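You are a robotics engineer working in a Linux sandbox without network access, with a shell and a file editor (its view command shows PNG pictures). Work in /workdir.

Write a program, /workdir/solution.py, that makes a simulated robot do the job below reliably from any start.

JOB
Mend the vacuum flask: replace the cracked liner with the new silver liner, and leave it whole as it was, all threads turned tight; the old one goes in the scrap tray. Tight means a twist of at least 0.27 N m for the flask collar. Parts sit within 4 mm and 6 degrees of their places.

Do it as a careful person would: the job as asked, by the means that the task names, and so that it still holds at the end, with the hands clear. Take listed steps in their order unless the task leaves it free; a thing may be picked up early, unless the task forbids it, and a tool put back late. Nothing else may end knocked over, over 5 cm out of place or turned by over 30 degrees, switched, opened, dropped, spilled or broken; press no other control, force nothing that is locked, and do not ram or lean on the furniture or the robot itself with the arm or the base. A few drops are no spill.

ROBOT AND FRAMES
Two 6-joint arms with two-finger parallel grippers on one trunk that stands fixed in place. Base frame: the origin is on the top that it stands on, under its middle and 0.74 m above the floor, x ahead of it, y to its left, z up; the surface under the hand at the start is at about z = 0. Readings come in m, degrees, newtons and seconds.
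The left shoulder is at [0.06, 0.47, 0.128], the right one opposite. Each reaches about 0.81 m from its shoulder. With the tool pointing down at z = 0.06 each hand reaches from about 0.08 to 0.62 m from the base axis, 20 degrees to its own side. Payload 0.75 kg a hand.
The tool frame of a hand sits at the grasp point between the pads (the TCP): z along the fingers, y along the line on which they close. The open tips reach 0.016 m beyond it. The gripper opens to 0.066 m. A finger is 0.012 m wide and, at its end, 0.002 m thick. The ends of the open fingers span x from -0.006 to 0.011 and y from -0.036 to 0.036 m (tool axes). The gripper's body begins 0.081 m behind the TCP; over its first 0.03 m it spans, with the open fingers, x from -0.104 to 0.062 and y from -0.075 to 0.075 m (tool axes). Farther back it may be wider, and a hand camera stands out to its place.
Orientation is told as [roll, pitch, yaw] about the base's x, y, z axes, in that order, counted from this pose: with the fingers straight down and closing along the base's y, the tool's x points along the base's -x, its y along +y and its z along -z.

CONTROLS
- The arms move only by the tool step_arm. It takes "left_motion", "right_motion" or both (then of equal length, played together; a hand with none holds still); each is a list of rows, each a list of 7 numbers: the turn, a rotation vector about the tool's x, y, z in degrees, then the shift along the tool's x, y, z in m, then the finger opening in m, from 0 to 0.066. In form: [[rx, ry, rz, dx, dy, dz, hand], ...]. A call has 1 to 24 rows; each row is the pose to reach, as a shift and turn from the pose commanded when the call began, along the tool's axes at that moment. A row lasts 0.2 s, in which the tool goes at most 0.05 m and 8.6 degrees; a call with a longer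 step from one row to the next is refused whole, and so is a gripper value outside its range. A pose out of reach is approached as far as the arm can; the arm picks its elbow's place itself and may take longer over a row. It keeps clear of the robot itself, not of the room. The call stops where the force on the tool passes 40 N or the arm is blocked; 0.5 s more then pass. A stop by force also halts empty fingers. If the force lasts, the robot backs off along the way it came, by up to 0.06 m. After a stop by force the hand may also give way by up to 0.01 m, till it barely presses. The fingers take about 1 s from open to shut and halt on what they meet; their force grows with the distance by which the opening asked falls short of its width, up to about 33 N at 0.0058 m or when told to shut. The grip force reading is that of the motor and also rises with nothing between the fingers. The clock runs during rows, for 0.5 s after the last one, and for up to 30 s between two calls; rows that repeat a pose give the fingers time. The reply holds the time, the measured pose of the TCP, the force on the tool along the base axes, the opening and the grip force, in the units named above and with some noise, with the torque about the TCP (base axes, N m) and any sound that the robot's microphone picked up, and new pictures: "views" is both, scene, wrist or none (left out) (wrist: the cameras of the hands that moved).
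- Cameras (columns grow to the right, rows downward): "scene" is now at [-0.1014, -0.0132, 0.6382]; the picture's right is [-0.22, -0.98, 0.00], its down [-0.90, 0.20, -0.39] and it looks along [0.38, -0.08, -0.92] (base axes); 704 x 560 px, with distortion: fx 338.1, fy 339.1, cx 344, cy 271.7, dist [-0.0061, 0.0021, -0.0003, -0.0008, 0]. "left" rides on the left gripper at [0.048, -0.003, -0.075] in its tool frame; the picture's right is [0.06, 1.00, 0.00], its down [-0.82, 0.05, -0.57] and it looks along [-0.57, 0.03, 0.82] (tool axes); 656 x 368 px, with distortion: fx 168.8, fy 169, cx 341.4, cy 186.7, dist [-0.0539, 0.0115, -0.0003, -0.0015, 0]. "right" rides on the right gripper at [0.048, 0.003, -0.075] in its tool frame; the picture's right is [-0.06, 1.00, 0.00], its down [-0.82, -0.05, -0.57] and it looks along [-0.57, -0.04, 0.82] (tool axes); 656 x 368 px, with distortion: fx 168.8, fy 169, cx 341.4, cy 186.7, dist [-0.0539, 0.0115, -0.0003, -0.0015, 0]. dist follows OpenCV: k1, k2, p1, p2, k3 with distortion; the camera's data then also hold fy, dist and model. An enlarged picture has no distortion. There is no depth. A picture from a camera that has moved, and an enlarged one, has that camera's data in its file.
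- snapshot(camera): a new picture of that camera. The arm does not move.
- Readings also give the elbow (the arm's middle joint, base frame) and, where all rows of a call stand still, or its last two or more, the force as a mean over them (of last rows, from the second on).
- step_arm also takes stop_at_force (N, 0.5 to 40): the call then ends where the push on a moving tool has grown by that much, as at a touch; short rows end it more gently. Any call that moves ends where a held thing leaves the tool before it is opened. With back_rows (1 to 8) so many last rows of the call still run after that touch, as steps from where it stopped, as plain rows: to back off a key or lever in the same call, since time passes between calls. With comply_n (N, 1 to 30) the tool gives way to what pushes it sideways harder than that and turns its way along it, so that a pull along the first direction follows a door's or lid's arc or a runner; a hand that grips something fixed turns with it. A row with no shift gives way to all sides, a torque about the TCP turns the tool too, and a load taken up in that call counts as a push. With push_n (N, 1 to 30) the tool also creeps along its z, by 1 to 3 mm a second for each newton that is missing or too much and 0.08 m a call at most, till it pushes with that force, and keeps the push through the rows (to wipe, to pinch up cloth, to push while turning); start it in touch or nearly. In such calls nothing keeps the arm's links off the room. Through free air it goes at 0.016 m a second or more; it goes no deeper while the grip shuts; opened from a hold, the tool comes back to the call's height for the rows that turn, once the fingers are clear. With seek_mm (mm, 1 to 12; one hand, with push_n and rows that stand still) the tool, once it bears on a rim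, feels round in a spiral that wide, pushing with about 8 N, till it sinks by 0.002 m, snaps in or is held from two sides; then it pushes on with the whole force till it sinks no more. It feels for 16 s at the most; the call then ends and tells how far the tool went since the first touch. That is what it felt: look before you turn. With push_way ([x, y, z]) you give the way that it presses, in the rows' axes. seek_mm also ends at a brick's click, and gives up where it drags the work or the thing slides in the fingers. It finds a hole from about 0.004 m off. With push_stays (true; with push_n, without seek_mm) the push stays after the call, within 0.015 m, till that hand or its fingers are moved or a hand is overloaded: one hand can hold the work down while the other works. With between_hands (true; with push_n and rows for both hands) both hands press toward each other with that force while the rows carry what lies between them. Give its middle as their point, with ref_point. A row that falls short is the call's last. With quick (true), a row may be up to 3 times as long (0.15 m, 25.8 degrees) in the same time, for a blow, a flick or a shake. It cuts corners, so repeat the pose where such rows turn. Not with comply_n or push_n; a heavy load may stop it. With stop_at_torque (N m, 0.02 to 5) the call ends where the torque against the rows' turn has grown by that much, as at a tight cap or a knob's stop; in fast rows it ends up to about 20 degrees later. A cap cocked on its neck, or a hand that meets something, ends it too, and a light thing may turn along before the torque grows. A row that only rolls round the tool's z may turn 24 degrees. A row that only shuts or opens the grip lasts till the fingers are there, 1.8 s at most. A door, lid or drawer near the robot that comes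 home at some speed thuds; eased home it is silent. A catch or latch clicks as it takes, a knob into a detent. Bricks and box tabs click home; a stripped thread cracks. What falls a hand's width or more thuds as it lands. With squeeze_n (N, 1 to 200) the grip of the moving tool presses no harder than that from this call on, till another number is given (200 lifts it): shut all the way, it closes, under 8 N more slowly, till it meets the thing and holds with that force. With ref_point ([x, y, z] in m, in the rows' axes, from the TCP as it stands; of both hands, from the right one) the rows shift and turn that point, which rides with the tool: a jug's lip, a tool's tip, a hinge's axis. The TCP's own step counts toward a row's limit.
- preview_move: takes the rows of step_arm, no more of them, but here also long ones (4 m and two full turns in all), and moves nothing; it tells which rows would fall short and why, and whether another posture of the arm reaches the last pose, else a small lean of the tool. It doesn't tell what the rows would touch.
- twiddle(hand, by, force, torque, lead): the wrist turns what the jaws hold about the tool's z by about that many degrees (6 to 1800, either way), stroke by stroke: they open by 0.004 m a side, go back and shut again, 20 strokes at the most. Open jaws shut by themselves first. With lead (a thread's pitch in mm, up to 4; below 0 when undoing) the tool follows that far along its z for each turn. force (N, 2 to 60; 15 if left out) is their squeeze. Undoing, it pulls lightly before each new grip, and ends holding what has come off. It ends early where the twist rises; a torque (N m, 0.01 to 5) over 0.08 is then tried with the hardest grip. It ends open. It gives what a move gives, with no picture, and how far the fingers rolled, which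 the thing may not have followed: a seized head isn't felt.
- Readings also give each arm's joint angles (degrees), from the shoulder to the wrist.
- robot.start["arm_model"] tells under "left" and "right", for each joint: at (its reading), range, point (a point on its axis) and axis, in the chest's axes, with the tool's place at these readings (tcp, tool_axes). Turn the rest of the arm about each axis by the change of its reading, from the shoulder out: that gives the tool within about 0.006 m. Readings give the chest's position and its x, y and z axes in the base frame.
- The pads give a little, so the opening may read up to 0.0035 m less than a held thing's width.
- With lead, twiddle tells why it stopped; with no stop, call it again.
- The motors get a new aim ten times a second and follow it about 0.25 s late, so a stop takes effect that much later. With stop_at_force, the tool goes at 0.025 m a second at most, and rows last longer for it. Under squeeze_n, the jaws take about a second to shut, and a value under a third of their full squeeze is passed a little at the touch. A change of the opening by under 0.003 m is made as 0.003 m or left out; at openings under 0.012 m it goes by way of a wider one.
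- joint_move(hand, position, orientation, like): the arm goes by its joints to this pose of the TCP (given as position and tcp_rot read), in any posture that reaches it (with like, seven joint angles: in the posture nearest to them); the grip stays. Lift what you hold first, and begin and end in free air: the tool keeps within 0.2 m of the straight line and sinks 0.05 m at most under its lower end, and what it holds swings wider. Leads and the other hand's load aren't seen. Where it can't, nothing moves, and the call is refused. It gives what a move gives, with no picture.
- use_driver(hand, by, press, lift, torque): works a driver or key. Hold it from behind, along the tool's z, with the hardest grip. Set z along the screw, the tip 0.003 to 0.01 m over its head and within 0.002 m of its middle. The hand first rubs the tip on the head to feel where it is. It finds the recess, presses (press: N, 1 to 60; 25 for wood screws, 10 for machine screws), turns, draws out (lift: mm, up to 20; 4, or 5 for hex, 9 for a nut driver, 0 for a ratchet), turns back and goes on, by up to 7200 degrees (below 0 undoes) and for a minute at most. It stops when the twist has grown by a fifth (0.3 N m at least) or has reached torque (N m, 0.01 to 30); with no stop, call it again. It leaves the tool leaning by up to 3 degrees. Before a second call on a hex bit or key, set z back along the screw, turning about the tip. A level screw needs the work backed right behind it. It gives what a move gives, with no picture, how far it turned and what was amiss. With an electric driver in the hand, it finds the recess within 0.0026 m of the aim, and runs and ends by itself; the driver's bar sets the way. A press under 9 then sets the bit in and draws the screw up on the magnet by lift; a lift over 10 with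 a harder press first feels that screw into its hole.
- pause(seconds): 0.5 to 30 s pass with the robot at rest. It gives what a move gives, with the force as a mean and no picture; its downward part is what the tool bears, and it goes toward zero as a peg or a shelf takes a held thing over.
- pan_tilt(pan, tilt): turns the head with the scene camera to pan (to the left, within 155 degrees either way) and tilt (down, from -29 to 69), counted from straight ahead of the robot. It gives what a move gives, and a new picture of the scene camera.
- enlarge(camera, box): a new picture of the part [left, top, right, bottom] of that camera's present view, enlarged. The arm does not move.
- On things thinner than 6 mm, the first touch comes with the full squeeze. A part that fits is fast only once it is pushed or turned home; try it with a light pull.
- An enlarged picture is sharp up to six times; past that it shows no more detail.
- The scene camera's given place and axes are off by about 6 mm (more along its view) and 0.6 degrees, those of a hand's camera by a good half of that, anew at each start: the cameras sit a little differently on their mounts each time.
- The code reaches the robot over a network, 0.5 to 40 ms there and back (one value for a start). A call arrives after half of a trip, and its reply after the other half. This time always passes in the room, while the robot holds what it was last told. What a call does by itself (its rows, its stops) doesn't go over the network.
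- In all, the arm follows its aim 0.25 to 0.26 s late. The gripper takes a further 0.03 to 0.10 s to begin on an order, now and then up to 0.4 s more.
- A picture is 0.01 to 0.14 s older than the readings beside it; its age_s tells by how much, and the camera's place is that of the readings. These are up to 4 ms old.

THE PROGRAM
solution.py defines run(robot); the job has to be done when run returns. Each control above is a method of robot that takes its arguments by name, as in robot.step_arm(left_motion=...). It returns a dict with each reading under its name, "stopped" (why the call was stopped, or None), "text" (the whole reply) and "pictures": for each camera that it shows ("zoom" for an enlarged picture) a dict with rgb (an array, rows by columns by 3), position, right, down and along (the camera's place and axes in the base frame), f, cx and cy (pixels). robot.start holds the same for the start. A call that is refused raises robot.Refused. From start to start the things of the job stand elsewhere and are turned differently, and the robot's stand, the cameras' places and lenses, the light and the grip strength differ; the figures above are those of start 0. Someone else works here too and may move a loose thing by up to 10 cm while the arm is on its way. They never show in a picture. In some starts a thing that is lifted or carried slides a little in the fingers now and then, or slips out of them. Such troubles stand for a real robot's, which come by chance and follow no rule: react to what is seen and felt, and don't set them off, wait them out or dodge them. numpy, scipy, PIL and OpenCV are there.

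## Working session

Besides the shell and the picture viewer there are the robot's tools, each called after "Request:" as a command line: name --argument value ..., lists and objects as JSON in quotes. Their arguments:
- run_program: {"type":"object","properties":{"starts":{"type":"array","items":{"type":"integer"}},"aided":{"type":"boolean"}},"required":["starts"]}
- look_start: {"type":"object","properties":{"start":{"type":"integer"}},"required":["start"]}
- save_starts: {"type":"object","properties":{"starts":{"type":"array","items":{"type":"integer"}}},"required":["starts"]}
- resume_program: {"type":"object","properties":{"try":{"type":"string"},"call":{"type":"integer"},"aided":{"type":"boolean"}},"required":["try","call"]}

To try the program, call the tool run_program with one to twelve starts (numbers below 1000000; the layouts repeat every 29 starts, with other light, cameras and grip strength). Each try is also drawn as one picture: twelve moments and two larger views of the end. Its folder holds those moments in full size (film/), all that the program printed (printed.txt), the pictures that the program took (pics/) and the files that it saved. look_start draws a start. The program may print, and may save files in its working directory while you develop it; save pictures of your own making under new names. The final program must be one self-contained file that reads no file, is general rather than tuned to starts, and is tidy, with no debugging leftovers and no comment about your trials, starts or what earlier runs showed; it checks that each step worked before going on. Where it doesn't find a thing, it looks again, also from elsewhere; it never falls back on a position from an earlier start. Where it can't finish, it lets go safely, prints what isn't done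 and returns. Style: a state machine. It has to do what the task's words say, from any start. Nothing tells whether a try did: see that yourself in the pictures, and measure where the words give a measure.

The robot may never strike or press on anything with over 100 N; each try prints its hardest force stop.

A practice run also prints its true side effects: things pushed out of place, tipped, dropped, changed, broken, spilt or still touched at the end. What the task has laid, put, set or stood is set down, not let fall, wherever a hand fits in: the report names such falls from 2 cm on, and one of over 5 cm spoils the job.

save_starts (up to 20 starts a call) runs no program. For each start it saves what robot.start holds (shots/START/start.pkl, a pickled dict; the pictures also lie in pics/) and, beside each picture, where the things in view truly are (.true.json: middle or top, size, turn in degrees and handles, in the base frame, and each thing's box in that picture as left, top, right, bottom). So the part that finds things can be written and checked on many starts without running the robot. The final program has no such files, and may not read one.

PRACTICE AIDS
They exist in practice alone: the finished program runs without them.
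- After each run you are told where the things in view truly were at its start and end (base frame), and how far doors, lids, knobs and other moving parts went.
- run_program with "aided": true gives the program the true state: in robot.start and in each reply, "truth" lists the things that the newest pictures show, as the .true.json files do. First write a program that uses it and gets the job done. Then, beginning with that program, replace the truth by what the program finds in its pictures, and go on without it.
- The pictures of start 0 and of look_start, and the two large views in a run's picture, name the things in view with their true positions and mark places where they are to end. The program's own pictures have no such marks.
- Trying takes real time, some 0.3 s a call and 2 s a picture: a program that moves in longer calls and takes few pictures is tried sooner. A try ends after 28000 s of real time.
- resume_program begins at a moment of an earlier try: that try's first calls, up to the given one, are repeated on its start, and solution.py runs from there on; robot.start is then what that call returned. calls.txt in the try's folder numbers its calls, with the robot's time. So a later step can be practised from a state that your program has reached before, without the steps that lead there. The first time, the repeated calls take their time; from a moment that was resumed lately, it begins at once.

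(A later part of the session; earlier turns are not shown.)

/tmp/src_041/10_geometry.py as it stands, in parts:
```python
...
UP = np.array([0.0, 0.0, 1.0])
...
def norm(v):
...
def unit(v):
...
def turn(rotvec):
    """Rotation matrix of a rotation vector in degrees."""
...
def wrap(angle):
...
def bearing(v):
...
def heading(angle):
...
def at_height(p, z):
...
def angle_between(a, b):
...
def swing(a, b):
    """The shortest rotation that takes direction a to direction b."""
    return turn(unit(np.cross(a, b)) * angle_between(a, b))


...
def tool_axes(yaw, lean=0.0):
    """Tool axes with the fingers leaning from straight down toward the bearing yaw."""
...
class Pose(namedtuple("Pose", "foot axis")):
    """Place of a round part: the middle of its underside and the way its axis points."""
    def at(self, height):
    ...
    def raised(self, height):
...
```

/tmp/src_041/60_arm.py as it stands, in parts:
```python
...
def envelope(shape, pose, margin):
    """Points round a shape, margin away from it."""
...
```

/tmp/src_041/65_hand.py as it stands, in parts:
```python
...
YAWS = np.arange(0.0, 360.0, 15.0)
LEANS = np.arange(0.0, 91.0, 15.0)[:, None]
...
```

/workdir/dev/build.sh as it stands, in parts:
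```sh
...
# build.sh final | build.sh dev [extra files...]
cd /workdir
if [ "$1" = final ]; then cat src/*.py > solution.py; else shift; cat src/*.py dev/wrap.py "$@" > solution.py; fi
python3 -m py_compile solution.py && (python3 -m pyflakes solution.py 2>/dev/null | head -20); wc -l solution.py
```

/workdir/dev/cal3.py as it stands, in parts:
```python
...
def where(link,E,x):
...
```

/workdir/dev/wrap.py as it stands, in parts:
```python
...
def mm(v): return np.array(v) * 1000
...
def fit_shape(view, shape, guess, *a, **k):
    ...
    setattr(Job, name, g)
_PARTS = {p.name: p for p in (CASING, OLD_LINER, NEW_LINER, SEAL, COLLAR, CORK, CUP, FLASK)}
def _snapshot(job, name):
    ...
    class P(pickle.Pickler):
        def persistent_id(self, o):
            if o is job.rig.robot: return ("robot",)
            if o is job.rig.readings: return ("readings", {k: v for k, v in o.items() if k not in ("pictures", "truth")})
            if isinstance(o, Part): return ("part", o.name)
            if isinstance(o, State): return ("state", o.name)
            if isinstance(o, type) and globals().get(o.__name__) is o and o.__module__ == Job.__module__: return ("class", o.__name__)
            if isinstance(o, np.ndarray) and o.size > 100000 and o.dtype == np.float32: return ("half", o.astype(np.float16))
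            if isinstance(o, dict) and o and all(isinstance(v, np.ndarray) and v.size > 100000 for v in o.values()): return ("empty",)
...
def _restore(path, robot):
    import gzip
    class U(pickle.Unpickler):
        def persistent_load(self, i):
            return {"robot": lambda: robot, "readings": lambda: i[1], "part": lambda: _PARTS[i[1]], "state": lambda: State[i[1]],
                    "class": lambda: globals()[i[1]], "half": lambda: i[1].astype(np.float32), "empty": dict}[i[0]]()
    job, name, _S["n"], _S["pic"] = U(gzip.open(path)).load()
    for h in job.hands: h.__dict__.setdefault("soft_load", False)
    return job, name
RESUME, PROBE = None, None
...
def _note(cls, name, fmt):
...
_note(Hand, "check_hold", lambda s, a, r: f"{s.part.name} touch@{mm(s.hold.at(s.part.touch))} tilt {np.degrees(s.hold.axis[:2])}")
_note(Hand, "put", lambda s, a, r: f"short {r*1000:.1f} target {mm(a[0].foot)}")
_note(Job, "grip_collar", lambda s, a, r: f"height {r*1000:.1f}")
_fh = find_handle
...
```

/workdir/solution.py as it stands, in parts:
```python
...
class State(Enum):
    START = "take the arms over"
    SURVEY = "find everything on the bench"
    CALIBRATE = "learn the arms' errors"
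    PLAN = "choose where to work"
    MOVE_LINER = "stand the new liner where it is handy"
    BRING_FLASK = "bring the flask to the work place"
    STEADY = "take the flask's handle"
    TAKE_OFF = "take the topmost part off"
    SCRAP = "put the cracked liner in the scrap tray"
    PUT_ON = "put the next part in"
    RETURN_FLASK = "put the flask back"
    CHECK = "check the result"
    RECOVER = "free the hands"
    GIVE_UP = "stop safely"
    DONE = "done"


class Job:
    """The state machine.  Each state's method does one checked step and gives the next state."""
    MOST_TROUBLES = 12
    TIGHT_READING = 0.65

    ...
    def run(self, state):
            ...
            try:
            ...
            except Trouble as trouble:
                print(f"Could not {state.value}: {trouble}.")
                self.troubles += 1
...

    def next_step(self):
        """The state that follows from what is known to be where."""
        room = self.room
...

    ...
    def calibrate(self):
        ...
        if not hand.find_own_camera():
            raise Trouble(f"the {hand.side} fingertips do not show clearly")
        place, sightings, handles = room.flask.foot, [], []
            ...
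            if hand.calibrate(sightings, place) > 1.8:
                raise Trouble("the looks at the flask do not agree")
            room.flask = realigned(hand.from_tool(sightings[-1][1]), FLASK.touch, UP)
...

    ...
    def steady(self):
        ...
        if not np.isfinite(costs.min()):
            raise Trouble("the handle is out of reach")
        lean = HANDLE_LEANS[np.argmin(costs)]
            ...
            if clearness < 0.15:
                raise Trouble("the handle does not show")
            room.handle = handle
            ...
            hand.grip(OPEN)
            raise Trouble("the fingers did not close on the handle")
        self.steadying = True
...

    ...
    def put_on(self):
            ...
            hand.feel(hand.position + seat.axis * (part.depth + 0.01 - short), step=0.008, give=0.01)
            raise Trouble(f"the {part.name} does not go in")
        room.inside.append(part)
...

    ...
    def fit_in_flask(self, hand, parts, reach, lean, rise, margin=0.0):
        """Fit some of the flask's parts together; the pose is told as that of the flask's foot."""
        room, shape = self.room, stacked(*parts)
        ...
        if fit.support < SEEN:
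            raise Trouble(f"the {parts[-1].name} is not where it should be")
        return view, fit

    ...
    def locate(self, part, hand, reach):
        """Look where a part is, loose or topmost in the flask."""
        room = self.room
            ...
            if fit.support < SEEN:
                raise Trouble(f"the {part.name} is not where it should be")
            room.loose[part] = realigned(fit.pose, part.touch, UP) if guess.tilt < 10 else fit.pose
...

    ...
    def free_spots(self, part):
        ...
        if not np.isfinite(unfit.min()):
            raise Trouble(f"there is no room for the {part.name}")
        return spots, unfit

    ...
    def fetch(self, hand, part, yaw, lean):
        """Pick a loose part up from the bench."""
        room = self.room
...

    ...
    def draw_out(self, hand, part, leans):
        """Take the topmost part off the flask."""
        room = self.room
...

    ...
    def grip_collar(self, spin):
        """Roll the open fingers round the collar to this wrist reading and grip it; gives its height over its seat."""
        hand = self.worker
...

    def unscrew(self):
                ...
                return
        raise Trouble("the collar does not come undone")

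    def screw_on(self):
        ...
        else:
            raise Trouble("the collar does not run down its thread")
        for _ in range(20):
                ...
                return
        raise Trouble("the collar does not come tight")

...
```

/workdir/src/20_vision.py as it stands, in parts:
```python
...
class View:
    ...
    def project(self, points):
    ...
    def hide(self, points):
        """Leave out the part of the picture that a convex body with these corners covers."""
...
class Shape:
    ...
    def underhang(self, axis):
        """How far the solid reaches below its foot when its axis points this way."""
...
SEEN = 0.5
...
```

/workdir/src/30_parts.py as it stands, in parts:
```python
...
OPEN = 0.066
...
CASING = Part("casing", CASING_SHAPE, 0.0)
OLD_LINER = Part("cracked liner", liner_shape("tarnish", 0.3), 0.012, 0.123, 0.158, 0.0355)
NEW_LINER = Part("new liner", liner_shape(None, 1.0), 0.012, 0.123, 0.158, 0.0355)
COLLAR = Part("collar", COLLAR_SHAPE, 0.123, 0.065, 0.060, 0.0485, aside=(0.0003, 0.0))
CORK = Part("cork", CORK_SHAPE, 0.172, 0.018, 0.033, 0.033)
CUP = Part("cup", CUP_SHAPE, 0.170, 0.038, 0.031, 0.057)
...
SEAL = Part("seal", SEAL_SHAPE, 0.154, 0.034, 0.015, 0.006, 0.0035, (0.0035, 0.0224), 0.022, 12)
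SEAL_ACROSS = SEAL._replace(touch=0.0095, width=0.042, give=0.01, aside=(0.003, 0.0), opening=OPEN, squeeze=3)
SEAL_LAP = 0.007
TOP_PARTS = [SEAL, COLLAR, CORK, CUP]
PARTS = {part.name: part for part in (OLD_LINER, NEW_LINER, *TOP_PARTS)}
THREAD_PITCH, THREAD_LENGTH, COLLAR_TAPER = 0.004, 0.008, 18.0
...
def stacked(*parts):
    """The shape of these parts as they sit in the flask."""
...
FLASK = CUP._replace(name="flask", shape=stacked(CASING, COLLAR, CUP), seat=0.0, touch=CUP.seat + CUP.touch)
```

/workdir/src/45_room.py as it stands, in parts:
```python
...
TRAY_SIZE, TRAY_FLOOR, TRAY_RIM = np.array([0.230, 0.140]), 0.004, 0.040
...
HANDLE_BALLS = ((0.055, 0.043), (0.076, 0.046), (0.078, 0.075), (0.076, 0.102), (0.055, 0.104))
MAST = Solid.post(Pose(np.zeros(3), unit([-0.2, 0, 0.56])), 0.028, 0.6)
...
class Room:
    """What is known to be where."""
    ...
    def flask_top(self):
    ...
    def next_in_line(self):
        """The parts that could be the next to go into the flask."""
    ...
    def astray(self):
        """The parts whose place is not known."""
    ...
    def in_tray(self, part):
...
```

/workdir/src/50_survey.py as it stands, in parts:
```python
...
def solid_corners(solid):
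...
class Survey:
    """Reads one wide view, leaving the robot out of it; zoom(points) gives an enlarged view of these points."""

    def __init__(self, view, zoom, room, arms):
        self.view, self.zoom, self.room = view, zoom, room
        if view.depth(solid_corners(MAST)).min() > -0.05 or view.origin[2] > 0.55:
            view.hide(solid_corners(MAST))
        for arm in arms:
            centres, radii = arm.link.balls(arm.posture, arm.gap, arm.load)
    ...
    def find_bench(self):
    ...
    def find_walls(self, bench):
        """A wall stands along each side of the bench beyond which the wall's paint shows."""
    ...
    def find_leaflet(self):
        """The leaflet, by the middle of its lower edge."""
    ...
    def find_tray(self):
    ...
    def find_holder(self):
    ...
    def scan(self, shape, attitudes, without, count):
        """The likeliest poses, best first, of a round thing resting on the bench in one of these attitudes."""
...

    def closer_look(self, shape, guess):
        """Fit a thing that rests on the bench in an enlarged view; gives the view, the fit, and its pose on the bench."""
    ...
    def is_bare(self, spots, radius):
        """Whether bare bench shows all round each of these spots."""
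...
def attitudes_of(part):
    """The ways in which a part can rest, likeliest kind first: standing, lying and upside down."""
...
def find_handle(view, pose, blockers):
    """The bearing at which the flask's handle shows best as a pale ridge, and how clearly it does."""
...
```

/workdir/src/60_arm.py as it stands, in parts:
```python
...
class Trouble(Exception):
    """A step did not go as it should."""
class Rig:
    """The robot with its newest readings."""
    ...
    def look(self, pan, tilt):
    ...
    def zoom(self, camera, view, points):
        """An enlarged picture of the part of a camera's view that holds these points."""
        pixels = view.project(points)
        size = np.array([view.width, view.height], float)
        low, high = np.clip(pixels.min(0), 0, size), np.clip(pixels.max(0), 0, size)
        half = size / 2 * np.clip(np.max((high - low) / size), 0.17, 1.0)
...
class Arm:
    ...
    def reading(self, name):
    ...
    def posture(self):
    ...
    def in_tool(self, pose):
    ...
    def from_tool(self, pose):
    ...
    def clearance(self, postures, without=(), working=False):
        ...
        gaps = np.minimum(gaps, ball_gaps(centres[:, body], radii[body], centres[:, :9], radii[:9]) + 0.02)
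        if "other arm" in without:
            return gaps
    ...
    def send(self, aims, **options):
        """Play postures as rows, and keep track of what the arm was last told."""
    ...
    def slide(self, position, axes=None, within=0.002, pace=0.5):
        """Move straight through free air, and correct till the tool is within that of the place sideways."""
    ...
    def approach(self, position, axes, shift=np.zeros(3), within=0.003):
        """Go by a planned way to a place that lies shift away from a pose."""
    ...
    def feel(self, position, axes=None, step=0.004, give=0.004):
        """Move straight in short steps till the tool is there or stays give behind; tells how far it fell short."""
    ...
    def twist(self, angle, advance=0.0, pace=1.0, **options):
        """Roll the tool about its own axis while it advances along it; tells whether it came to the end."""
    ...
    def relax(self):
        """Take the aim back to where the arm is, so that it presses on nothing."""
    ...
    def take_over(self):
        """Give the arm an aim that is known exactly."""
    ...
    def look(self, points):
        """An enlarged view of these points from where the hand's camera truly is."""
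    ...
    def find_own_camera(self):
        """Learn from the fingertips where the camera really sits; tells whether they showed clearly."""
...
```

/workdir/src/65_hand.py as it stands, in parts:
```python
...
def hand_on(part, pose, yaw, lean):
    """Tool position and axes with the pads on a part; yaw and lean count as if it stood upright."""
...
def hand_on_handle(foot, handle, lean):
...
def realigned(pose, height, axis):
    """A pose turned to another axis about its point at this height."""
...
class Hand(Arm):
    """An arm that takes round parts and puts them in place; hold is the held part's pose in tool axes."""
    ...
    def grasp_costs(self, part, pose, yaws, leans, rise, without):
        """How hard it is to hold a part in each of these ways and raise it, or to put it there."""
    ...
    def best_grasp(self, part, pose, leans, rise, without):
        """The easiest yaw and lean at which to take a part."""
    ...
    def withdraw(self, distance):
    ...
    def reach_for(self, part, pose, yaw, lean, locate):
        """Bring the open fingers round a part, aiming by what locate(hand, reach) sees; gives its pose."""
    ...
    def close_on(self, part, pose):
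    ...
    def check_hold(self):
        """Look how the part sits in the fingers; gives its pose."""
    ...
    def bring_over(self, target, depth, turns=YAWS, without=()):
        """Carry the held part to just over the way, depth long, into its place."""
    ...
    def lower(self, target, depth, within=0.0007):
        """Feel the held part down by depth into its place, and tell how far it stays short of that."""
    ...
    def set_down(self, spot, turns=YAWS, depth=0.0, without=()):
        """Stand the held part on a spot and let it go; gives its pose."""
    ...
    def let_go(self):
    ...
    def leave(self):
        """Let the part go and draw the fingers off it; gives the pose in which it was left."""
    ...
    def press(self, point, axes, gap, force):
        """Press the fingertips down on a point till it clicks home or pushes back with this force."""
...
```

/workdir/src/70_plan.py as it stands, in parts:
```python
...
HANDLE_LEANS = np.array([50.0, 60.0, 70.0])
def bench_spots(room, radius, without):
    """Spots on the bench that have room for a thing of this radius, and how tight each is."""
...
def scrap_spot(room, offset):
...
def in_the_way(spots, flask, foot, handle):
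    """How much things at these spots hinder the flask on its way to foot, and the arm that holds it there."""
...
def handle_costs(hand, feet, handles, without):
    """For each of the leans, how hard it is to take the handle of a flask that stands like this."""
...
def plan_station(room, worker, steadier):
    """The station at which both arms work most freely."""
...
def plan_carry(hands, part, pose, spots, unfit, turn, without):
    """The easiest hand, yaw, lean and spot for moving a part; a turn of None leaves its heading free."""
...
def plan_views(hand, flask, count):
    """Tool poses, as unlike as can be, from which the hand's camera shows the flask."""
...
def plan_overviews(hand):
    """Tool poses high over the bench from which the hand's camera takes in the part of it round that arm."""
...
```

```bash
cd /workdir && python3 - <<'EOF'
def sub(path, old, new, count=1):
    s = open(path).read()
    assert s.count(old) >= 1, (path, old)
    open(path, "w").write(s.replace(old, new, count))
sub("src/10_geometry.py", "turn(unit(np.cross(a, b)) * angle_between(a, b))", "turn(unit(np.cross(a, b) + [1e-11, 0, 0]) * angle_between(a, b))")
sub("src/50_survey.py", '''        if view.depth(solid_corners(MAST)).min() > -0.05 or view.origin[2] > 0.55:
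            view.hide(solid_corners(MAST))
''', "")
sub("src/50_survey.py", "leaving the robot out of it", "leaving the arms out of it")
EOF
cat > src/80_job.py <<'EOF'


# --------------------------------------------------------------------------------------
# The job
# --------------------------------------------------------------------------------------

class State(Enum):
    START = "take the arms over"
    SURVEY = "find everything on the bench"
    CALIBRATE = "learn the arms' errors"
    PLAN = "choose where to work"
    MAKE_HANDY = "stand a loose part where it is handy"
    BRING_FLASK = "bring the flask to the work place"
    STEADY = "take the flask's handle"
    TAKE_OFF = "take the topmost part off"
    SCRAP = "put the cracked liner in the scrap tray"
    PUT_ON = "put the next part in"
    FASTEN = "make the topmost part fast"
    RETURN_FLASK = "put the flask back"
    CHECK = "check the result"
    RECOVER = "free the hands"
    GIVE_UP = "stop safely"
    DONE = "done"


class Job:
    """The state machine.  Each state's method does one checked step and gives the next state."""
    MOST_TROUBLES = 12
    HANDLE_GAPS = (0.007, 0.017)
    SPIN_END = 160.0
    # Wrist torque readings; the joint's own friction makes up about 0.1 N m of them.
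    SEATED_TORQUE, TIGHT_ENOUGH, TIGHT_AIM = 0.3, 0.46, 0.6

    def __init__(self, robot):
        self.rig, self.room = Rig(robot), Room()
        self.hands = left, right = [Hand(self.rig, side, self.room) for side in ("left", "right")]
        left.other, right.other = right, left
        self.worker = self.steadier = self.station = self.home = self.scene = None
        self.calibrated, self.doubted = [], {FLASK}
        self.steadying, self.fastened, self.returned = False, True, False
        self.turned = 0.0
        self.spare_moves, self.troubles = 8, 0

    def run(self, state):
        while state is not State.DONE:
            try:
                state = getattr(self, state.name.lower())()
            except Trouble as trouble:
                print(f"Could not {state.value}: {trouble}.")
                self.troubles += 1
                state = State.RECOVER if self.troubles < self.MOST_TROUBLES else State.GIVE_UP

    def next_step(self):
        """The state that follows from what is known to be where."""
        room = self.room
        if len(self.calibrated) < 2:
            return State.CALIBRATE
        if self.station is None:
            return State.PLAN
        if room.inside == [OLD_LINER] or (OLD_LINER in room.loose and not room.in_tray(OLD_LINER)):
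            return State.SCRAP
        if self.unhandy_part():
            return State.MAKE_HANDY
        if OLD_LINER in room.inside:
            if CUP in room.inside and not self.steadying and self.spare_moves and self.is_off_station():
                return State.BRING_FLASK
            return State.TAKE_OFF if self.steadying else State.STEADY
        if CUP in room.inside:
            return State.FASTEN if not self.fastened else State.CHECK if self.returned else State.RETURN_FLASK
        if not self.steadying:
            return State.STEADY
        return State.PUT_ON if self.fastened else State.FASTEN

    def is_off_station(self):
        return (norm((self.room.flask.foot - self.station.foot)[:2]) > 0.025
                or abs(wrap(self.room.handle - self.station.handle)) > 15)

    def unhandy_part(self):
        """A loose part that lies on its side, is in the way or is hard for the worker to get at."""
        room, station = self.room, self.station
        for part, pose in room.loose.items():
            if part is not OLD_LINER and (pose.tilt > 10 or self.spare_moves and (
                    (not self.steadying and in_the_way(pose.foot, room.flask.foot, station.foot, station.handle) > 0.3
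                     and part is NEW_LINER)
                    or self.worker.grasp_costs(part, pose, YAWS, 0.0, 0.06, [part, "other arm"]).min() > 1.2)):
                return part
        return None

    # ---- states

    def start(self):
        for hand in self.hands:
            hand.take_over()
        return State.SURVEY

    def survey(self):
        room = self.room
        for hand in self.free_hands():
            hand.rest()
        for part in room.astray():
            if part in room.next_in_line():
                self.look_into_flask(part, part.depth)
                if self.see_in_flask(part):
                    room.inside.append(part)
                    self.fastened = OLD_LINER in room.inside or part not in (SEAL, COLLAR, CUP)
                self.worker.rest()
        self.search([*room.astray(), *self.doubted])
        if self.worker is None:
            self.steadier, self.worker = self.hands if room.tray.middle[1] > 0 else self.hands[::-1]
        return self.next_step()

    def calibrate(self):
        room = self.room
        hand = self.steadier if self.calibrated else self.worker
        if not hand.find_own_camera():
            hand.withdraw(0.04)
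            raise Trouble(f"the {hand.side} fingertips do not show clearly")
        place, sightings = room.flask.foot, []
        for position, axes in plan_views(hand, room.flask, 4):
            hand.approach(position, axes, within=0.01)
            _, fit = self.fit_in_flask(hand, (CASING, COLLAR, CUP), 0.03, 5.0, 0.012, margin=0.055)
            sightings.append((hand.posture, hand.in_tool(fit.pose)))
            if hand.calibrate(sightings, place) > 1.8:
                hand.link.offsets = np.zeros(6)
                raise Trouble("the looks at the flask do not agree")
            room.flask = realigned(hand.from_tool(sightings[-1][1]), FLASK.touch, UP)
        self.calibrated.append(hand)
        hand.rest()
        return self.next_step()

    def plan(self):
        self.station, self.home = plan_station(self.room, self.worker, self.steadier), self.room.flask.foot
        return State.SURVEY

    def make_handy(self):
        part = self.unhandy_part()
        self.spare_moves = max(self.spare_moves - 1, 0)
        self.let_handle_go()
        hand, yaw, lean, spot = plan_carry(self.hands, part, self.room.loose[part], *self.free_spots(self.worker, part),
                                           None, [part, "other arm"])
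        self.fetch(hand, part, yaw, lean)
        self.room.loose[part] = hand.set_down(spot)
        return State.SURVEY

    def bring_flask(self):
        self.spare_moves -= 1
        self.carry_flask(self.station.foot, self.station.handle - self.room.handle)
        return State.SURVEY

    def steady(self):
        room, hand = self.room, self.steadier
        costs = handle_costs(hand, room.flask.foot, np.array(room.handle), ["flask"])
        if not np.isfinite(costs.min()):
            raise Trouble("the handle is out of reach")
        lean = HANDLE_LEANS[np.argmin(costs)]
        position, axes = hand_on_handle(room.flask.foot, room.handle, lean)
        hand.approach(position, axes, -0.06 * axes[:, 2])
        for reach in (0.02, 0.008):
            handle, clearness = find_handle(self.see_flask(hand, reach), room.flask, [(CASING.shape, room.flask)])
            if clearness < 0.15:
                raise Trouble("the handle does not show")
            room.handle, expected = handle, room.handle
            if abs(wrap(handle - expected)) > 25:
                raise Trouble("the handle points another way")
            position, axes = hand_on_handle(room.flask.foot, handle, lean)
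            hand.slide(position - 0.045 * axes[:, 2], axes, within=0.001)
        hand.slide(position, axes, within=0.001, pace=0.25)
        hand.grip(0.0)
        if not self.holds_handle():
            raise Trouble("the fingers did not close on the handle")
        self.steadying = True
        return self.next_step()

    def take_off(self):
        hand, part = self.worker, self.room.inside[-1]
        self.draw_out(hand, SEAL_ACROSS if part is SEAL else part, LEANS[:1])
        self.park(hand)
        return State.SURVEY

    def scrap(self):
        room, hand = self.room, self.steadier
        self.let_handle_go()
        spot = scrap_spot(room, self.station.scrap).foot
        if OLD_LINER in room.inside:
            self.draw_out(hand, OLD_LINER, LEANS[:5])
        else:
            hand, yaw, lean, _ = plan_carry(self.hands, OLD_LINER, room.loose[OLD_LINER], spot[None], np.zeros(1), None,
                                            [OLD_LINER, "tray", "other arm"])
            self.fetch(hand, OLD_LINER, yaw, lean)
        room.loose[OLD_LINER] = hand.set_down(spot, depth=TRAY_RIM, without=["tray"])
        return State.SURVEY

    def put_on(self):
        room, hand = self.room, self.worker
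        part = room.next_in_line()[0]
        yaw = self.look_into_flask(part)
        self.see_flask(hand, 0.02)
        # The collar comes down on the top of its thread; the seal is let go once it is round the neck.
        rest = {COLLAR: THREAD_LENGTH, SEAL: SEAL.depth - SEAL_LAP}.get(part, 0.0)
        target, depth = (self.see_liner(hand) if part is SEAL else room.flask).raised(part.seat + rest), part.depth - rest
        self.fetch(hand, part, *hand.best_grasp(part, room.loose[part], LEANS[:1], 0.05, [part]))
        for _ in range(3):
            hand.bring_over(target, depth, [yaw - bearing(-hand.axes[:, 0])], ["flask"])
            short = hand.lower(target, depth)
            if part is SEAL:
                short = 2 * norm(hand.check_hold().foot - target.foot)
            if short < 0.006:
                break
            self.lift_clear(hand)
        else:
            raise Trouble(f"the {part.name} does not go in")
        room.inside.append(part)
        self.fastened = part not in (SEAL, COLLAR, CUP)
        hand.leave()
        return State.SURVEY if self.fastened else State.FASTEN

    def fasten(self):
        {SEAL: self.seat_seal, COLLAR: self.screw_collar_on, CUP: self.press_cup}[self.room.inside[-1]]()
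        self.fastened = True
        return State.SURVEY

    def return_flask(self):
        self.let_handle_go()
        self.returned = True
        if self.scene.is_bare(self.home[None], 0.04)[0] or norm(self.home - self.room.flask.foot) < 0.2:
            self.carry_flask(at_height(self.home, 0), -self.turned)
        return State.SURVEY

    def check(self):
        self.search([FLASK, OLD_LINER])
        if not self.room.in_tray(OLD_LINER):
            raise Trouble("the cracked liner is not in the tray")
        print("The flask is mended, and the cracked liner is in the scrap tray.")
        return State.DONE

    def recover(self):
        self.steadying = self.steadying and self.holds_handle()
        for hand in self.free_hands():
            self.empty(hand)
        return State.SURVEY

    def give_up(self):
        room, self.steadying = self.room, False
        for action in (self.empty, Hand.rest):
            for hand in self.hands:
                with suppress(Trouble):
                    action(hand)
        undone = [f"the {part.name} is not in the flask" for part in (NEW_LINER, *TOP_PARTS) if part not in room.inside]
        if not (OLD_LINER in room.loose and room.in_tray(OLD_LINER)):
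            undone.append("the cracked liner is not in the scrap tray")
        if not self.fastened:
            undone.append(f"the {room.inside[-1].name} is not fast")
        print(f"Not done: {'; '.join(undone) or 'the result could not be checked'}.")
        return State.DONE

    # ---- finding things on the bench

    def look_round(self, pan, tilt):
        view = self.rig.look(pan, tilt)
        view.hide(solid_corners(MAST))
        return Survey(view, partial(self.rig.zoom, "scene", view), self.room, self.hands)

    def outlooks(self):
        """Surveys from ever new places: those of the head, then those of the hands."""
        self.scene = self.look_round(0, 69)
        yield self.scene
        self.let_handle_go()
        for pan in (35, -35):
            yield self.look_round(pan, 62)
        for hand in self.hands if self.room.bench else ():
            for position, axes in plan_overviews(hand):
                hand.approach(position, axes, within=0.015)
                yield Survey(hand.look(None), hand.look, self.room, self.hands)
            hand.rest()

    def search(self, wanted):
        """See whether the tall things still stand where they did, and look on till those wanted are found."""
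        room, wanted = self.room, set(wanted)
        watched = {NEW_LINER, OLD_LINER}.intersection(room.loose) | (set() if self.steadying else {FLASK})
        for scene in self.outlooks():
            if room.bench is None:
                room.bench = scene.find_bench()
                if room.bench is None:
                    continue
                room.walls = scene.find_walls(room.bench)
            room.leaflet = room.leaflet or scene.find_leaflet()
            room.tray = scene.find_tray() or room.tray
            room.holder = scene.find_holder() or room.holder
            for part in (FLASK, *PARTS.values()):
                if part in wanted | watched and (self.find_flask(scene) if part is FLASK else self.find_part(scene, part)):
                    wanted.discard(part)
                    self.doubted.discard(part)
            if room.tray and not wanted:
                break
            watched = set()
        else:
            raise Trouble(f"the {wanted.pop().name if wanted else 'tray'} is nowhere to be seen")
        for hand in self.free_hands():
            hand.rest()

    def find_flask(self, scene):
        room = self.room
        shape = stacked(CASING, *(part for part in room.inside if part in TOP_PARTS))
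        for guess in scene.guesses(shape, room.flask, attitudes_of(FLASK)[:1], ["flask"]):
            view, fit, pose = scene.closer_look(shape, guess)
            if fit.support > SEEN:
                handle, clearness = find_handle(view, fit.pose, [(shape, fit.pose)])
                if room.flask is None or norm(pose.foot - room.flask.foot) > 0.02:
                    room.flask, room.handle = pose, bearing(pose.foot - view.origin)
                if clearness > 0.15:
                    room.handle = handle
                return True
        return False

    def find_part(self, scene, part):
        room = self.room
        known = room.loose.get(part)
        kinds = attitudes_of(part)[:None if known is None or part in self.doubted else 1]
        for guess in scene.guesses(part.shape, known, kinds, [part, "tray"]):
            _, fit, pose = scene.closer_look(part.shape, guess)
            if fit.support > (0.55 if guess is known else 0.7 if guess.tilt < 10 else 0.6):
                if guess is not known or part in self.doubted or norm(pose.foot - known.foot) > 0.02:
                    room.loose[part] = pose
                return True
        return False

    # ---- seeing things with a hand's camera

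    def look_into_flask(self, part, extra=0.0):
        """Bring the worker over the flask as if to put a part in; gives its yaw there."""
        room, hand = self.room, self.worker
        pose = Pose(room.flask.at(part.seat), UP)
        yaw, _ = hand.best_grasp(part, pose, LEANS[:1], part.depth + 0.02, ["flask"])
        position, axes = hand_on(part, pose, yaw, 0.0)
        height = max(room.flask_top(), part.seat + part.shape.top) + 0.035 + extra
        hand.approach(position, axes, UP * (height - position[2]))
        return yaw

    def fit_in_flask(self, hand, parts, reach, lean, rise, margin=0.0):
        """Fit some of the flask's parts together; the pose is told as that of the flask's foot."""
        room, shape = self.room, stacked(*parts)
        others = [part for part in (CASING, *room.inside) if part not in parts]
        view = hand.look(envelope(shape, room.flask, max(reach + 0.006, margin)))
        fit = fit_shape(view, shape, room.flask, reach, lean, rise,
                        blockers=[(stacked(*others), room.flask)] if others and COLLAR not in parts else ())
        if fit.support < SEEN:
            self.doubted.add(FLASK)
            raise Trouble(f"the {parts[-1].name} is not where it should be")
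        return view, fit

    def see_flask(self, hand, reach):
        inside = self.room.inside
        parts = (CASING, COLLAR, inside[-1]) if CORK in inside else (CASING, COLLAR) if COLLAR in inside else (CASING,)
        view, fit = self.fit_in_flask(hand, parts, reach, 1.0, 0.003)
        self.room.flask = fit.pose
        return view

    def see_liner(self, hand):
        _, fit = self.fit_in_flask(hand, tuple(self.room.inside), 0.006, 1.0, 0.003)
        return realigned(fit.pose, SEAL.seat + 0.02, self.room.flask.axis)

    def see_in_flask(self, part):
        """The pose in which a part shows on or over its seat, if it does."""
        room, seat = self.room, self.room.flask.raised(part.seat)
        blockers = [(stacked(CASING, *(other for other in room.inside if other is not part)), room.flask)]
        view = self.worker.look(envelope(part.shape, seat.raised(0.015), 0.04))
        fits = [fit_shape(view, part.shape, seat.raised(height), 0.005, lean, 0.008, blockers)
                for height, lean in ((0.0, 2.0), (0.017, 12.0), (0.034, 8.0))]
        fit = max(fits, key=lambda fit: fit.score)
        return fit.pose if fit.support > SEEN else None

    def locate(self, part, hand, reach):
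        """Look where a part is, loose or topmost in the flask."""
        room = self.room
        if part in room.loose:
            guess = room.loose[part]
            fit = fit_shape(hand.look(envelope(part.shape, guess, reach + 0.006)), part.shape, guess, reach,
                            1.5 if guess.tilt < 10 else 5.0, 0.003 + reach / 3)
            if fit.support < SEEN:
                self.doubted.add(part)
                raise Trouble(f"the {part.name} is not where it should be")
            room.loose[part] = realigned(fit.pose, part.touch, UP) if guess.tilt < 10 else fit.pose
            return room.loose[part]
        if part is COLLAR:
            _, fit = self.fit_in_flask(hand, (COLLAR,), min(reach, 0.012), 2.0, 0.007)
            return realigned(fit.pose.raised(part.seat), part.touch, room.flask.axis)
        if part in (FLASK, CUP, CORK) or reach > 0.01:
            self.see_flask(hand, reach)
        return (room.flask if part in (FLASK, CUP, CORK) else self.see_liner(hand)).raised(part.seat)

    # ---- moving things

    def free_hands(self):
        return [hand for hand in self.hands if not (self.steadying and hand is self.steadier)]

    def holds_handle(self):
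        return self.HANDLE_GAPS[0] < self.steadier.gap < self.HANDLE_GAPS[1]

    def let_handle_go(self):
        if self.steadying:
            self.steadying = False
            self.steadier.let_go()
            self.steadier.withdraw(0.06)
            self.steadier.rest()

    def free_spots(self, hand, part):
        """Spots where a hand can stand a part out of the way, and how unfit each is."""
        room, station = self.room, self.station
        spots, unfit = bench_spots(room, part.shape.radius, [part])
        reach = np.linalg.norm((spots - hand.link.shoulder)[:, :2], axis=1)
        unfit += (in_the_way(spots, room.flask.foot, station.foot, station.handle) + np.linalg.norm(spots - station.foot, axis=1)
                  + 10 * np.abs(reach - np.clip(reach, 0.24, 0.42)) + ~self.scene.is_bare(spots, part.shape.radius + 0.01))
        spots, unfit = spots[np.argsort(unfit)[:40]], np.sort(unfit)[:40]
        load, hand.load = hand.load, None
        unfit += np.sort(hand.grasp_costs(part, Pose(spots[:, None], UP), YAWS[::2], 0.0, 0.06, [part]))[:, 3]
        hand.load = load
        if not np.isfinite(unfit.min()):
            raise Trouble(f"there is no room for the {part.name}")
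        return spots, unfit

    def park(self, hand):
        """Stand the held part on a free spot."""
        part = PARTS[hand.part.name]
        spots, unfit = self.free_spots(hand, part)
        self.room.loose[part] = hand.set_down(spots[np.argmin(unfit)])

    def fetch(self, hand, part, yaw, lean):
        """Pick a loose part up from the bench."""
        room = self.room
        pose = hand.reach_for(part, room.loose[part], yaw, lean, partial(self.locate, part))
        if part is SEAL:
            # For so shallow a grip the bench is a surer gauge than the picture.
            hand.feel(hand.position - UP * (SEAL_LAP + 0.01))
            hand.slide(hand.position + UP * SEAL_LAP, within=0.0007, pace=0.25)
        hand.close_on(part, pose)
        del room.loose[part]
        hand.slide(hand.position + UP * 0.015, within=0.003, pace=0.25)
        hand.check_hold()

    def draw_out(self, hand, part, leans):
        """Take the topmost part off the flask."""
        room = self.room
        pose = room.flask.raised(part.seat)
        yaw, lean = hand.best_grasp(part, Pose(pose.foot, UP), leans, part.depth + 0.025, ["flask"])
        pose = hand.reach_for(part, pose, yaw, lean, partial(self.locate, part))
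        if part is COLLAR:
            self.unscrew_collar()
        else:
            hand.close_on(part, pose)
        room.inside.pop()
        seated = hand.position
        self.lift_clear(hand)
        if part is SEAL_ACROSS and hand.gap > 0.046:
            hand.feel(seated)
            hand.leave()
            raise Trouble("the seal takes the liner along")
        hand.check_hold()

    def lift_clear(self, hand):
        """Draw the held part straight up out of the flask, if it is in it."""
        flask, part = self.room.flask, hand.part
        way = hand.from_tool(hand.hold).foot - flask.at(part.seat + part.depth + 0.012)
        if norm(np.cross(way, flask.axis)) < 0.03 and way @ flask.axis < 0:
            step = 0.004 if part is SEAL_ACROSS else 0.008
            if hand.feel(hand.position - flask.axis * (way @ flask.axis), step=step, give=0.03) > 0.01:
                raise Trouble(f"the {part.name} is stuck")

    def carry_flask(self, foot, angle):
        """Carry the whole flask by its cup to another place, turning it by an angle."""
        room, handle = self.room, self.room.handle
        hand, yaw, lean, _ = plan_carry(self.hands, FLASK, Pose(room.flask.foot, UP), foot[None], np.zeros(1), angle,
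                                        ["flask", "other arm"])
        pose = hand.reach_for(FLASK, room.flask, yaw, lean, partial(self.locate, FLASK))
        hand.close_on(FLASK, pose)
        grip = [pose.foot + heading(handle) * reach + UP * height for reach, height in HANDLE_BALLS]
        hand.load = np.concatenate([hand.load, np.c_[(grip - hand.position) @ hand.axes, [0.016] * len(grip)]])
        room.flask = None
        hand.slide(hand.position + UP * 0.02, within=0.003, pace=0.25)
        hand.check_hold()
        room.flask, room.handle = hand.set_down(foot, [angle]), wrap(handle + angle)
        self.turned += angle

    def empty(self, hand):
        """Set down what a hand still holds, open it and draw it back."""
        room, part = self.room, hand.part
        hand.relax()
        if hand.holding and part is not FLASK and part not in room.inside:
            with suppress(Trouble):
                self.lift_clear(hand)
                hand.slide(hand.position + UP * 0.01, within=0.004)
                self.park(hand)
        if hand.part:
            pose = hand.from_tool(hand.hold)
            if part is FLASK:
                room.flask, self.fastened = Pose(at_height(pose.foot, 0), UP), OLD_LINER in room.inside
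                self.doubted.add(FLASK)
            if hand.holding and part not in room.inside:
                with suppress(Trouble):
                    hand.feel(hand.position - UP * (pose.foot[2] - part.shape.underhang(pose.axis) + 0.005), step=0.008)
        hand.let_go()
        with suppress(Trouble):
            hand.withdraw(0.045)
        hand.grip(OPEN)

    # ---- the seal, the collar and the cup

    def seat_seal(self):
        room, hand = self.room, self.worker
        for _ in range(3):
            pose, seat = self.see_in_flask(SEAL), room.flask.raised(SEAL.seat)
            if pose is None:
                room.inside.pop()
                self.fastened = True
                raise Trouble("the seal is not on the liner's neck")
            height = np.dot(pose.foot - seat.foot, seat.axis)
            if height < 0.005 and angle_between(pose.axis, seat.axis) < 8:
                return
            slope = bearing(pose.axis - seat.axis)
            yaw = min((slope + 90, slope - 90), key=lambda yaw: abs(wrap(yaw - bearing(hand.position - hand.link.shoulder))))
            hand.press(self.see_liner(hand).at(SEAL.seat + SEAL.shape.top + height + 0.008), tool_axes(yaw), 0.042, 20)
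            self.look_into_flask(SEAL)
        raise Trouble("the seal does not go down the neck")

    def grip_collar(self, spin):
        """Roll the open fingers round the collar to this wrist reading and grip it; gives its height over its seat."""
        hand = self.worker
        if hand.part:
            hand.let_go()
        hand.twist(spin - hand.posture[5])
        pose = self.locate(COLLAR, hand, 0.008)
        position, axes = hand_on(COLLAR, pose, bearing(-hand.axes[:, 0]), 0.0)
        hand.slide(position, axes, within=0.0008)
        hand.close_on(COLLAR, pose)
        height = np.dot(pose.foot - self.room.flask.foot, pose.axis)
        self.room.flask = pose.raised(-height)
        return height - COLLAR.seat

    def firm_spin(self, near):
        """The wrist reading near this one at which the steadier's counter-force bears square on the pads."""
        hand = self.worker
        return near + wrap(2 * (hand.posture[5] + bearing(hand.axes[:, 0]) - self.room.handle - near)) / 2

    def unscrew_collar(self):
        spin, undone = self.firm_spin(self.SPIN_END - 90), 0.0
        for _ in range(6):
            height, stroke = self.grip_collar(spin), spin + self.SPIN_END
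            rise = THREAD_PITCH * stroke / 360
            self.worker.twist(-stroke, -rise)
            spin, undone = self.SPIN_END, undone + rise
            if min(undone, height + rise) > THREAD_LENGTH + 0.0012:
                return
        raise Trouble("the collar does not come undone")

    def screw_collar_on(self):
        room, hand = self.room, self.worker
        pose, stroke = room.flask.raised(COLLAR.seat + THREAD_LENGTH), 2 * self.SPIN_END
        hand.reach_for(COLLAR, pose, bearing(-hand.axes[:, 0]), 0.0, partial(self.locate, COLLAR))
        for _ in range(7):
            self.grip_collar(-self.SPIN_END)
            if not hand.twist(stroke, THREAD_PITCH * stroke / 360, 0.6, stop_at_torque=self.SEATED_TORQUE):
                if self.grip_collar(self.firm_spin(0.0)) < 0.0025:
                    break
                self.grip_collar(self.SPIN_END)
                hand.twist(-stroke, -THREAD_PITCH * stroke / 360)
        else:
            raise Trouble("the collar does not run down its thread")
        torque = 0.0
        for _ in range(12):
            hand.send(hand.aim[None] + [0, 0, 0, 0, 0, 2.0])
            torque = max(torque, hand.reading("moment") @ -hand.axes[:, 2])
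            if torque >= self.TIGHT_AIM or hand.gap < COLLAR.width - 0.0015:
                break
        room.flask = Pose(at_height(hand.leave().foot, room.flask.foot[2]), UP)
        if torque < self.TIGHT_ENOUGH:
            raise Trouble("the collar does not come tight")

    def press_cup(self):
        self.look_into_flask(CUP)
        self.see_flask(self.worker, 0.015)
        self.worker.press(self.room.flask.at(FLASK.shape.top), self.worker.axes, 0.02, 35)


def run(robot):
    Job(robot).run(State.START)
EOF
python3 - <<'EOF'
def sub(path, old, new, count=1):
    s = open(path).read()
    assert s.count(old) >= 1, (path, old)
    open(path, "w").write(s.replace(old, new, count))
import os; os.chdir("/workdir")
sub("src/50_survey.py", "    def closer_look(self, shape, guess):", '''    def guesses(self, shape, known, kinds, without):
        """Poses that are worth a closer look: the known one, then the likeliest in each kind of attitude."""
        if known is not None:
            yield known
        for attitudes in kinds:
            yield from self.scan(shape, attitudes, without, 3)

    def closer_look(self, shape, guess):''')
sub("src/60_arm.py", '''        """An enlarged picture of the part of a camera's view that holds these points."""
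        pixels = view.project(points)
        size = np.array([view.width, view.height], float)
''', '''        """An enlarged picture of the part of a camera's view that holds these points; of all of it for None."""
        size = np.array([view.width, view.height], float)
        pixels = np.array([0 * size, size]) if points is None else view.project(points)
''')
# wrapper
sub("dev/wrap.py", "_PARTS = {p.name: p for p in (CASING, OLD_LINER, NEW_LINER, SEAL, COLLAR, CORK, CUP, FLASK)}",
    "_PARTS = {n: globals()[n] for n in 'CASING OLD_LINER NEW_LINER SEAL SEAL_ACROSS COLLAR CORK CUP FLASK'.split()}")
sub("dev/wrap.py", 'return ("part", o.name)', 'return ("part", next(n for n, p in _PARTS.items() if p is o))')
sub("dev/wrap.py", '''    for h in job.hands: h.__dict__.setdefault("soft_load", False)\n''', "")
sub("dev/wrap.py", '''            if isinstance(o, State):''', '''            if isinstance(o, partial) or type(o).__name__ == "method": return ("empty",)\n            if isinstance(o, State):''')
sub("dev/wrap.py", '''_note(Hand, "put", lambda''', '''_note(Hand, "lower", lambda''')
sub("dev/wrap.py", '''_note(Job, "grip_collar"''', '''_note(Job, "find_flask", lambda s, a, r: f"{r} {mm(s.room.flask.foot) if s.room.flask else None} {s.room.handle}")
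_note(Job, "find_part", lambda s, a, r: f"{a[1].name} {r} {mm(s.room.loose[a[1]].foot) if a[1] in s.room.loose else None}")
_note(Job, "grip_collar"''')
EOF
dev/build.sh dev
```

```text
2312 solution.py
```

Request:
run_program --starts '[0,1,6,10]' --aided true

```text
start 0: the program ran to its end; ended at 1202 s after 653 calls; force stops 0; side effects: vf case is still touched; picture: runs/046_start0/film.png
truly, at the start (base frame, m): flask casing middle [0.126, -0.126, 0.068], turned -105.0 degrees; new silver liner middle [0.0, -0.33, 0.088], turned 3.0 degrees; flask collar middle [0.133, -0.102, 0.157], turned -105.0 degrees; flask cup middle [0.133, -0.102, 0.194], turned -105.0 degrees; scrap top [0.128, 0.231, 0.004], turned -60.0 degrees; leaflet middle [0.348, -0.162, 0.133], turned -99.0 degrees; liner holder middle [0.102, -0.3, 0.02], turned -90.0 degrees
truly, at the end (base frame, m): flask casing middle [0.198, -0.097, 0.068], turned 87.0 degrees; new silver liner middle [0.197, -0.12, 0.1], turned -71.0 degrees; rubber seal middle [0.197, -0.12, 0.16], turned 140.0 degrees; cork middle [-0.102, -0.138, 0.018], turned 100.0 degrees; flask collar middle [0.301, -0.476, 0.034], turned -38.0 degrees; flask cup middle [-0.021, -0.178, 0.024], turned 54.0 degrees; cracked liner middle [0.105, 0.285, 0.092], turned 118.0 degrees; scrap top [0.129, 0.231, 0.004], turned -60.0 degrees; leaflet middle [0.348, -0.162, 0.133], turned -99.0 degrees; liner holder middle [0.102, -0.3, 0.02], turned -90.0 degrees; scrap tray middle [0.129, 0.231, 0.02], turned -60.0 degrees
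Could not take the topmost part off: the right arm was stopped in row 13 (right hand): the held thing left the tool; the commanded pose is now the measured one.
Could not take the topmost part off: the collar is not where it should be.
Could not take the topmost part off: the right arm was stopped in row 16 (right hand): the held thing left the tool; the commanded pose is now the measured one.
Could not take the topmost part off: the collar is not where it should be.
Could not put the cracked liner in the scrap tray: the casing is not where it should be.
Could not put the cracked liner in the scrap tray: the casing is not where it should be.
Could not put the cracked liner in the scrap tray: the casing is not where it should be.
EXC open(f"fit{_S['pic']:03d}.pkl", "wb"))
                     ^^^^^^^^^^^^^^^^^^^^^^^^^^^^^^^^^^^^^^^^^^^^^^^^^^^^^^^^^^^^^^^^^^^^^^^^^^^^^^^^^^^^^^^^^^^^^^^^^^^^^^^^^^^^^^^^^^^^^^^^^^^^^^^^^^^^^^^^^^
_pickle.PicklingError: Can't pickle <class '<run_path>.Shape'>: import of module '<run_path>' failed

start 1: the program ran to its end; ended at 934 s after 570 calls; force stops 4, the hardest at 45 N; side effects: vf case is still touched; picture: runs/046_start1/film.png
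truly, at the start (base frame, m): flask casing middle [0.212, -0.095, 0.068], turned -6.0 degrees; new silver liner middle [0.192, -0.197, 0.088], turned 172.0 degrees; flask collar middle [0.187, -0.092, 0.157], turned -6.0 degrees; flask cup middle [0.187, -0.092, 0.194], turned -6.0 degrees; scrap top [0.098, 0.218, 0.004], turned -84.0 degrees; leaflet middle [0.463, -0.01, 0.133], turned -76.0 degrees; liner holder middle [0.202, -0.3, 0.02], turned -90.0 degrees
truly, at the end (base frame, m): flask casing middle [0.146, -0.118, 0.068], turned 75.0 degrees; new silver liner middle [0.139, -0.141, 0.1], turned -174.0 degrees; rubber seal middle [0.139, -0.14, 0.16], turned 50.0 degrees; cork middle [0.336, -0.258, 0.018], turned 54.0 degrees; flask collar middle [0.338, -0.377, 0.034], turned 32.0 degrees; flask cup middle [0.314, -0.157, 0.024], turned 40.0 degrees; cracked liner middle [0.096, 0.262, 0.092], turned 75.0 degrees; scrap top [0.098, 0.218, 0.004], turned -84.0 degrees; liner holder middle [0.202, -0.3, 0.02], turned -90.0 degrees; leaflet middle [0.463, -0.01, 0.133], turned -76.0 degrees; scrap tray middle [0.098, 0.218, 0.02], turned -84.0 degrees
Could not put the next part in: the right arm was stopped in row 4 (right hand): the force on the tool passed its limit at 43 N (the readings are from after the stop); the commanded pose is now the measured one.
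Could not put the next part in: the right arm was stopped in row 4 (right hand): the force on the tool passed its limit at 40 N (the readings are from after the stop); the commanded pose is now the measured one.
Could not put the next part in: the right arm was stopped in row 4 (right hand): the force on the tool passed its limit at 45 N (the readings are from after the stop); the commanded pose is now the measured one.
Could not put the next part in: the right arm was stopped in row 4 (right hand): the force on the tool passed its limit at 45 N (the readings are from after the stop); the commanded pose is now the measured one.
EXC open(f"fit{_S['pic']:03d}.pkl", "wb"))
                     ^^^^^^^^^^^^^^^^^^^^^^^^^^^^^^^^^^^^^^^^^^^^^^^^^^^^^^^^^^^^^^^^^^^^^^^^^^^^^^^^^^^^^^^^^^^^^^^^^^^^^^^^^^^^^^^^^^^^^^^^^^^^^^^^^^^^^^^^^^
_pickle.PicklingError: Can't pickle <class '<run_path>.Shape'>: import of module '<run_path>' failed

start 6: the program ran to its end; ended at 1113 s after 658 calls; force stops 12, the hardest at 53 N; side effects: none; picture: runs/046_start6/film.png
truly, at the start (base frame, m): flask casing middle [0.211, -0.104, 0.068], turned -108.0 degrees; new silver liner middle [0.199, -0.387, 0.088], turned 11.0 degrees; flask collar middle [0.219, -0.08, 0.157], turned -108.0 degrees; flask cup middle [0.219, -0.08, 0.194], turned -108.0 degrees; scrap top [0.151, 0.214, 0.004], turned -61.0 degrees; leaflet middle [0.419, -0.177, 0.133], turned -85.0 degrees; scrap tray middle [0.151, 0.214, 0.02], turned -61.0 degrees; liner holder middle [0.152, -0.3, 0.02], turned -90.0 degrees
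truly, at the end (base frame, m): flask casing middle [0.183, -0.121, 0.068], turned 62.0 degrees; new silver liner middle [0.172, -0.142, 0.1], turned 55.0 degrees; rubber seal middle [-0.066, -0.265, 0.006], turned 155.0 degrees; cork middle [0.264, -0.258, 0.018], turned 24.0 degrees; flask collar middle [0.368, -0.5, 0.034], turned 19.0 degrees; flask cup middle [0.024, -0.198, 0.024], turned 89.0 degrees; cracked liner middle [0.131, 0.257, 0.092], turned 60.0 degrees; scrap top [0.151, 0.214, 0.004], turned -61.0 degrees; liner holder middle [0.152, -0.3, 0.02], turned -90.0 degrees; leaflet middle [0.419, -0.177, 0.133], turned -85.0 degrees; scrap tray middle [0.151, 0.214, 0.02], turned -61.0 degrees
manded pose is now the measured one.
Could not put the next part in: the right arm was stopped in row 4 (right hand): the force on the tool passed its limit at 43 N (the readings are from after the stop); the commanded pose is now the measured one.
Could not put the next part in: the right arm was stopped in row 4 (right hand): the force on the tool passed its limit at 51 N (the readings are from after the stop); the commanded pose is now the measured one.
Could not put the next part in: the right arm was stopped in row 3 (right hand): the force on the tool passed its limit at 48 N (the readings are from after the stop); the commanded pose is now the measured one.
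Could not put the next part in: the right arm was stopped in row 3 (right hand): the force on the tool passed its limit at 53 N (the readings are from after the stop); the commanded pose is now the measured one.
Could not put the next part in: the right arm was stopped in row 3 (right hand): the force on the tool passed its limit at 50 N (the readings are from after the stop); the commanded pose is now the measured one.
Could not put the next part in: the right arm was stopped in row 4 (right hand): the force on the tool passed its limit at 49 N (the readings are from after the stop); the commanded pose is now the measured one.
Could not put the next part in: the right arm was stopped in row 3 (right hand): the force on the tool passed its limit at 52 N (the readings are from after the stop); the commanded pose is now the measured one.
Could not put the next part in: the right arm was stopped in row 4 (right hand): the force on the tool passed its limit at 50 N (the readings are from after the stop); the commanded pose is now the measured one.
Could not put the next part in: the right arm was stopped in row 4 (right hand): the force on the tool passed its limit at 49 N (the readings are from after the stop); the commanded pose is now the measured one.
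Could not put the next part in: the right arm was stopped in row 3 (right hand): the force on the tool passed its limit at 48 N (the readings are from after the stop); the commanded pose is now the measured one.
Could not put the next part in: the right arm was stopped in row 3 (right hand): the force on the tool passed its limit at 51 N (the readings are from after the stop); the commanded pose is now the measured one.
Not done: the seal is not in the flask; the collar is not in the flask; the cork is not in the flask; the cup is not in the flask.

start 10: the program ran to its end; ended at 445 s after 239 calls; force stops 0; side effects: vf case is still touched; picture: runs/046_start10/film.png
truly, at the start (base frame, m): flask casing middle [0.186, -0.062, 0.068], turned -133.0 degrees; new silver liner middle [-0.032, -0.1, 0.088], turned 104.0 degrees; flask collar middle [0.204, -0.044, 0.157], turned -133.0 degrees; flask cup middle [0.204, -0.044, 0.194], turned -133.0 degrees; scrap top [0.265, 0.279, 0.004], turned -111.0 degrees; leaflet middle [0.431, -0.145, 0.133], turned -84.0 degrees; scrap tray middle [0.265, 0.279, 0.02], turned -111.0 degrees; liner holder middle [0.152, -0.25, 0.02], turned -90.0 degrees
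truly, at the end (base frame, m): flask casing middle [0.138, -0.059, 0.071], turned 63.0 degrees; new silver liner middle [-0.032, -0.1, 0.088], turned 104.0 degrees; rubber seal middle [0.359, -0.375, 0.025], turned 169.0 degrees; cork middle [0.262, -0.162, 0.018], turned 30.0 degrees; flask collar middle [0.283, -0.36, 0.034], turned 46.0 degrees; flask cup middle [0.002, -0.242, 0.024], turned 44.0 degrees; cracked liner middle [0.127, -0.082, 0.102], turned 65.0 degrees; scrap top [0.265, 0.279, 0.004], turned -111.0 degrees; liner holder middle [0.152, -0.25, 0.02], turned -90.0 degrees; leaflet middle [0.431, -0.145, 0.133], turned -84.0 degrees; scrap tray middle [0.265, 0.279, 0.02], turned -111.0 degrees
Could not take the topmost part off: the right arm was stopped in row 17 (right hand): the held thing left the tool; the commanded pose is now the measured one.
EXC open(f"fit{_S['pic']:03d}.pkl", "wb"))
                     ^^^^^^^^^^^^^^^^^^^^^^^^^^^^^^^^^^^^^^^^^^^^^^^^^^^^^^^^^^^^^^^^^^^^^^^^^^^^^^^^^^^^^^^^^^^^^^^^^^^^^^^^^^^^^^^^^^^^^^^^^^^^^^^^^^^^^^^^^^
_pickle.PicklingError: Can't pickle <class '<run_path>.Shape'>: import of module '<run_path>' failed
```

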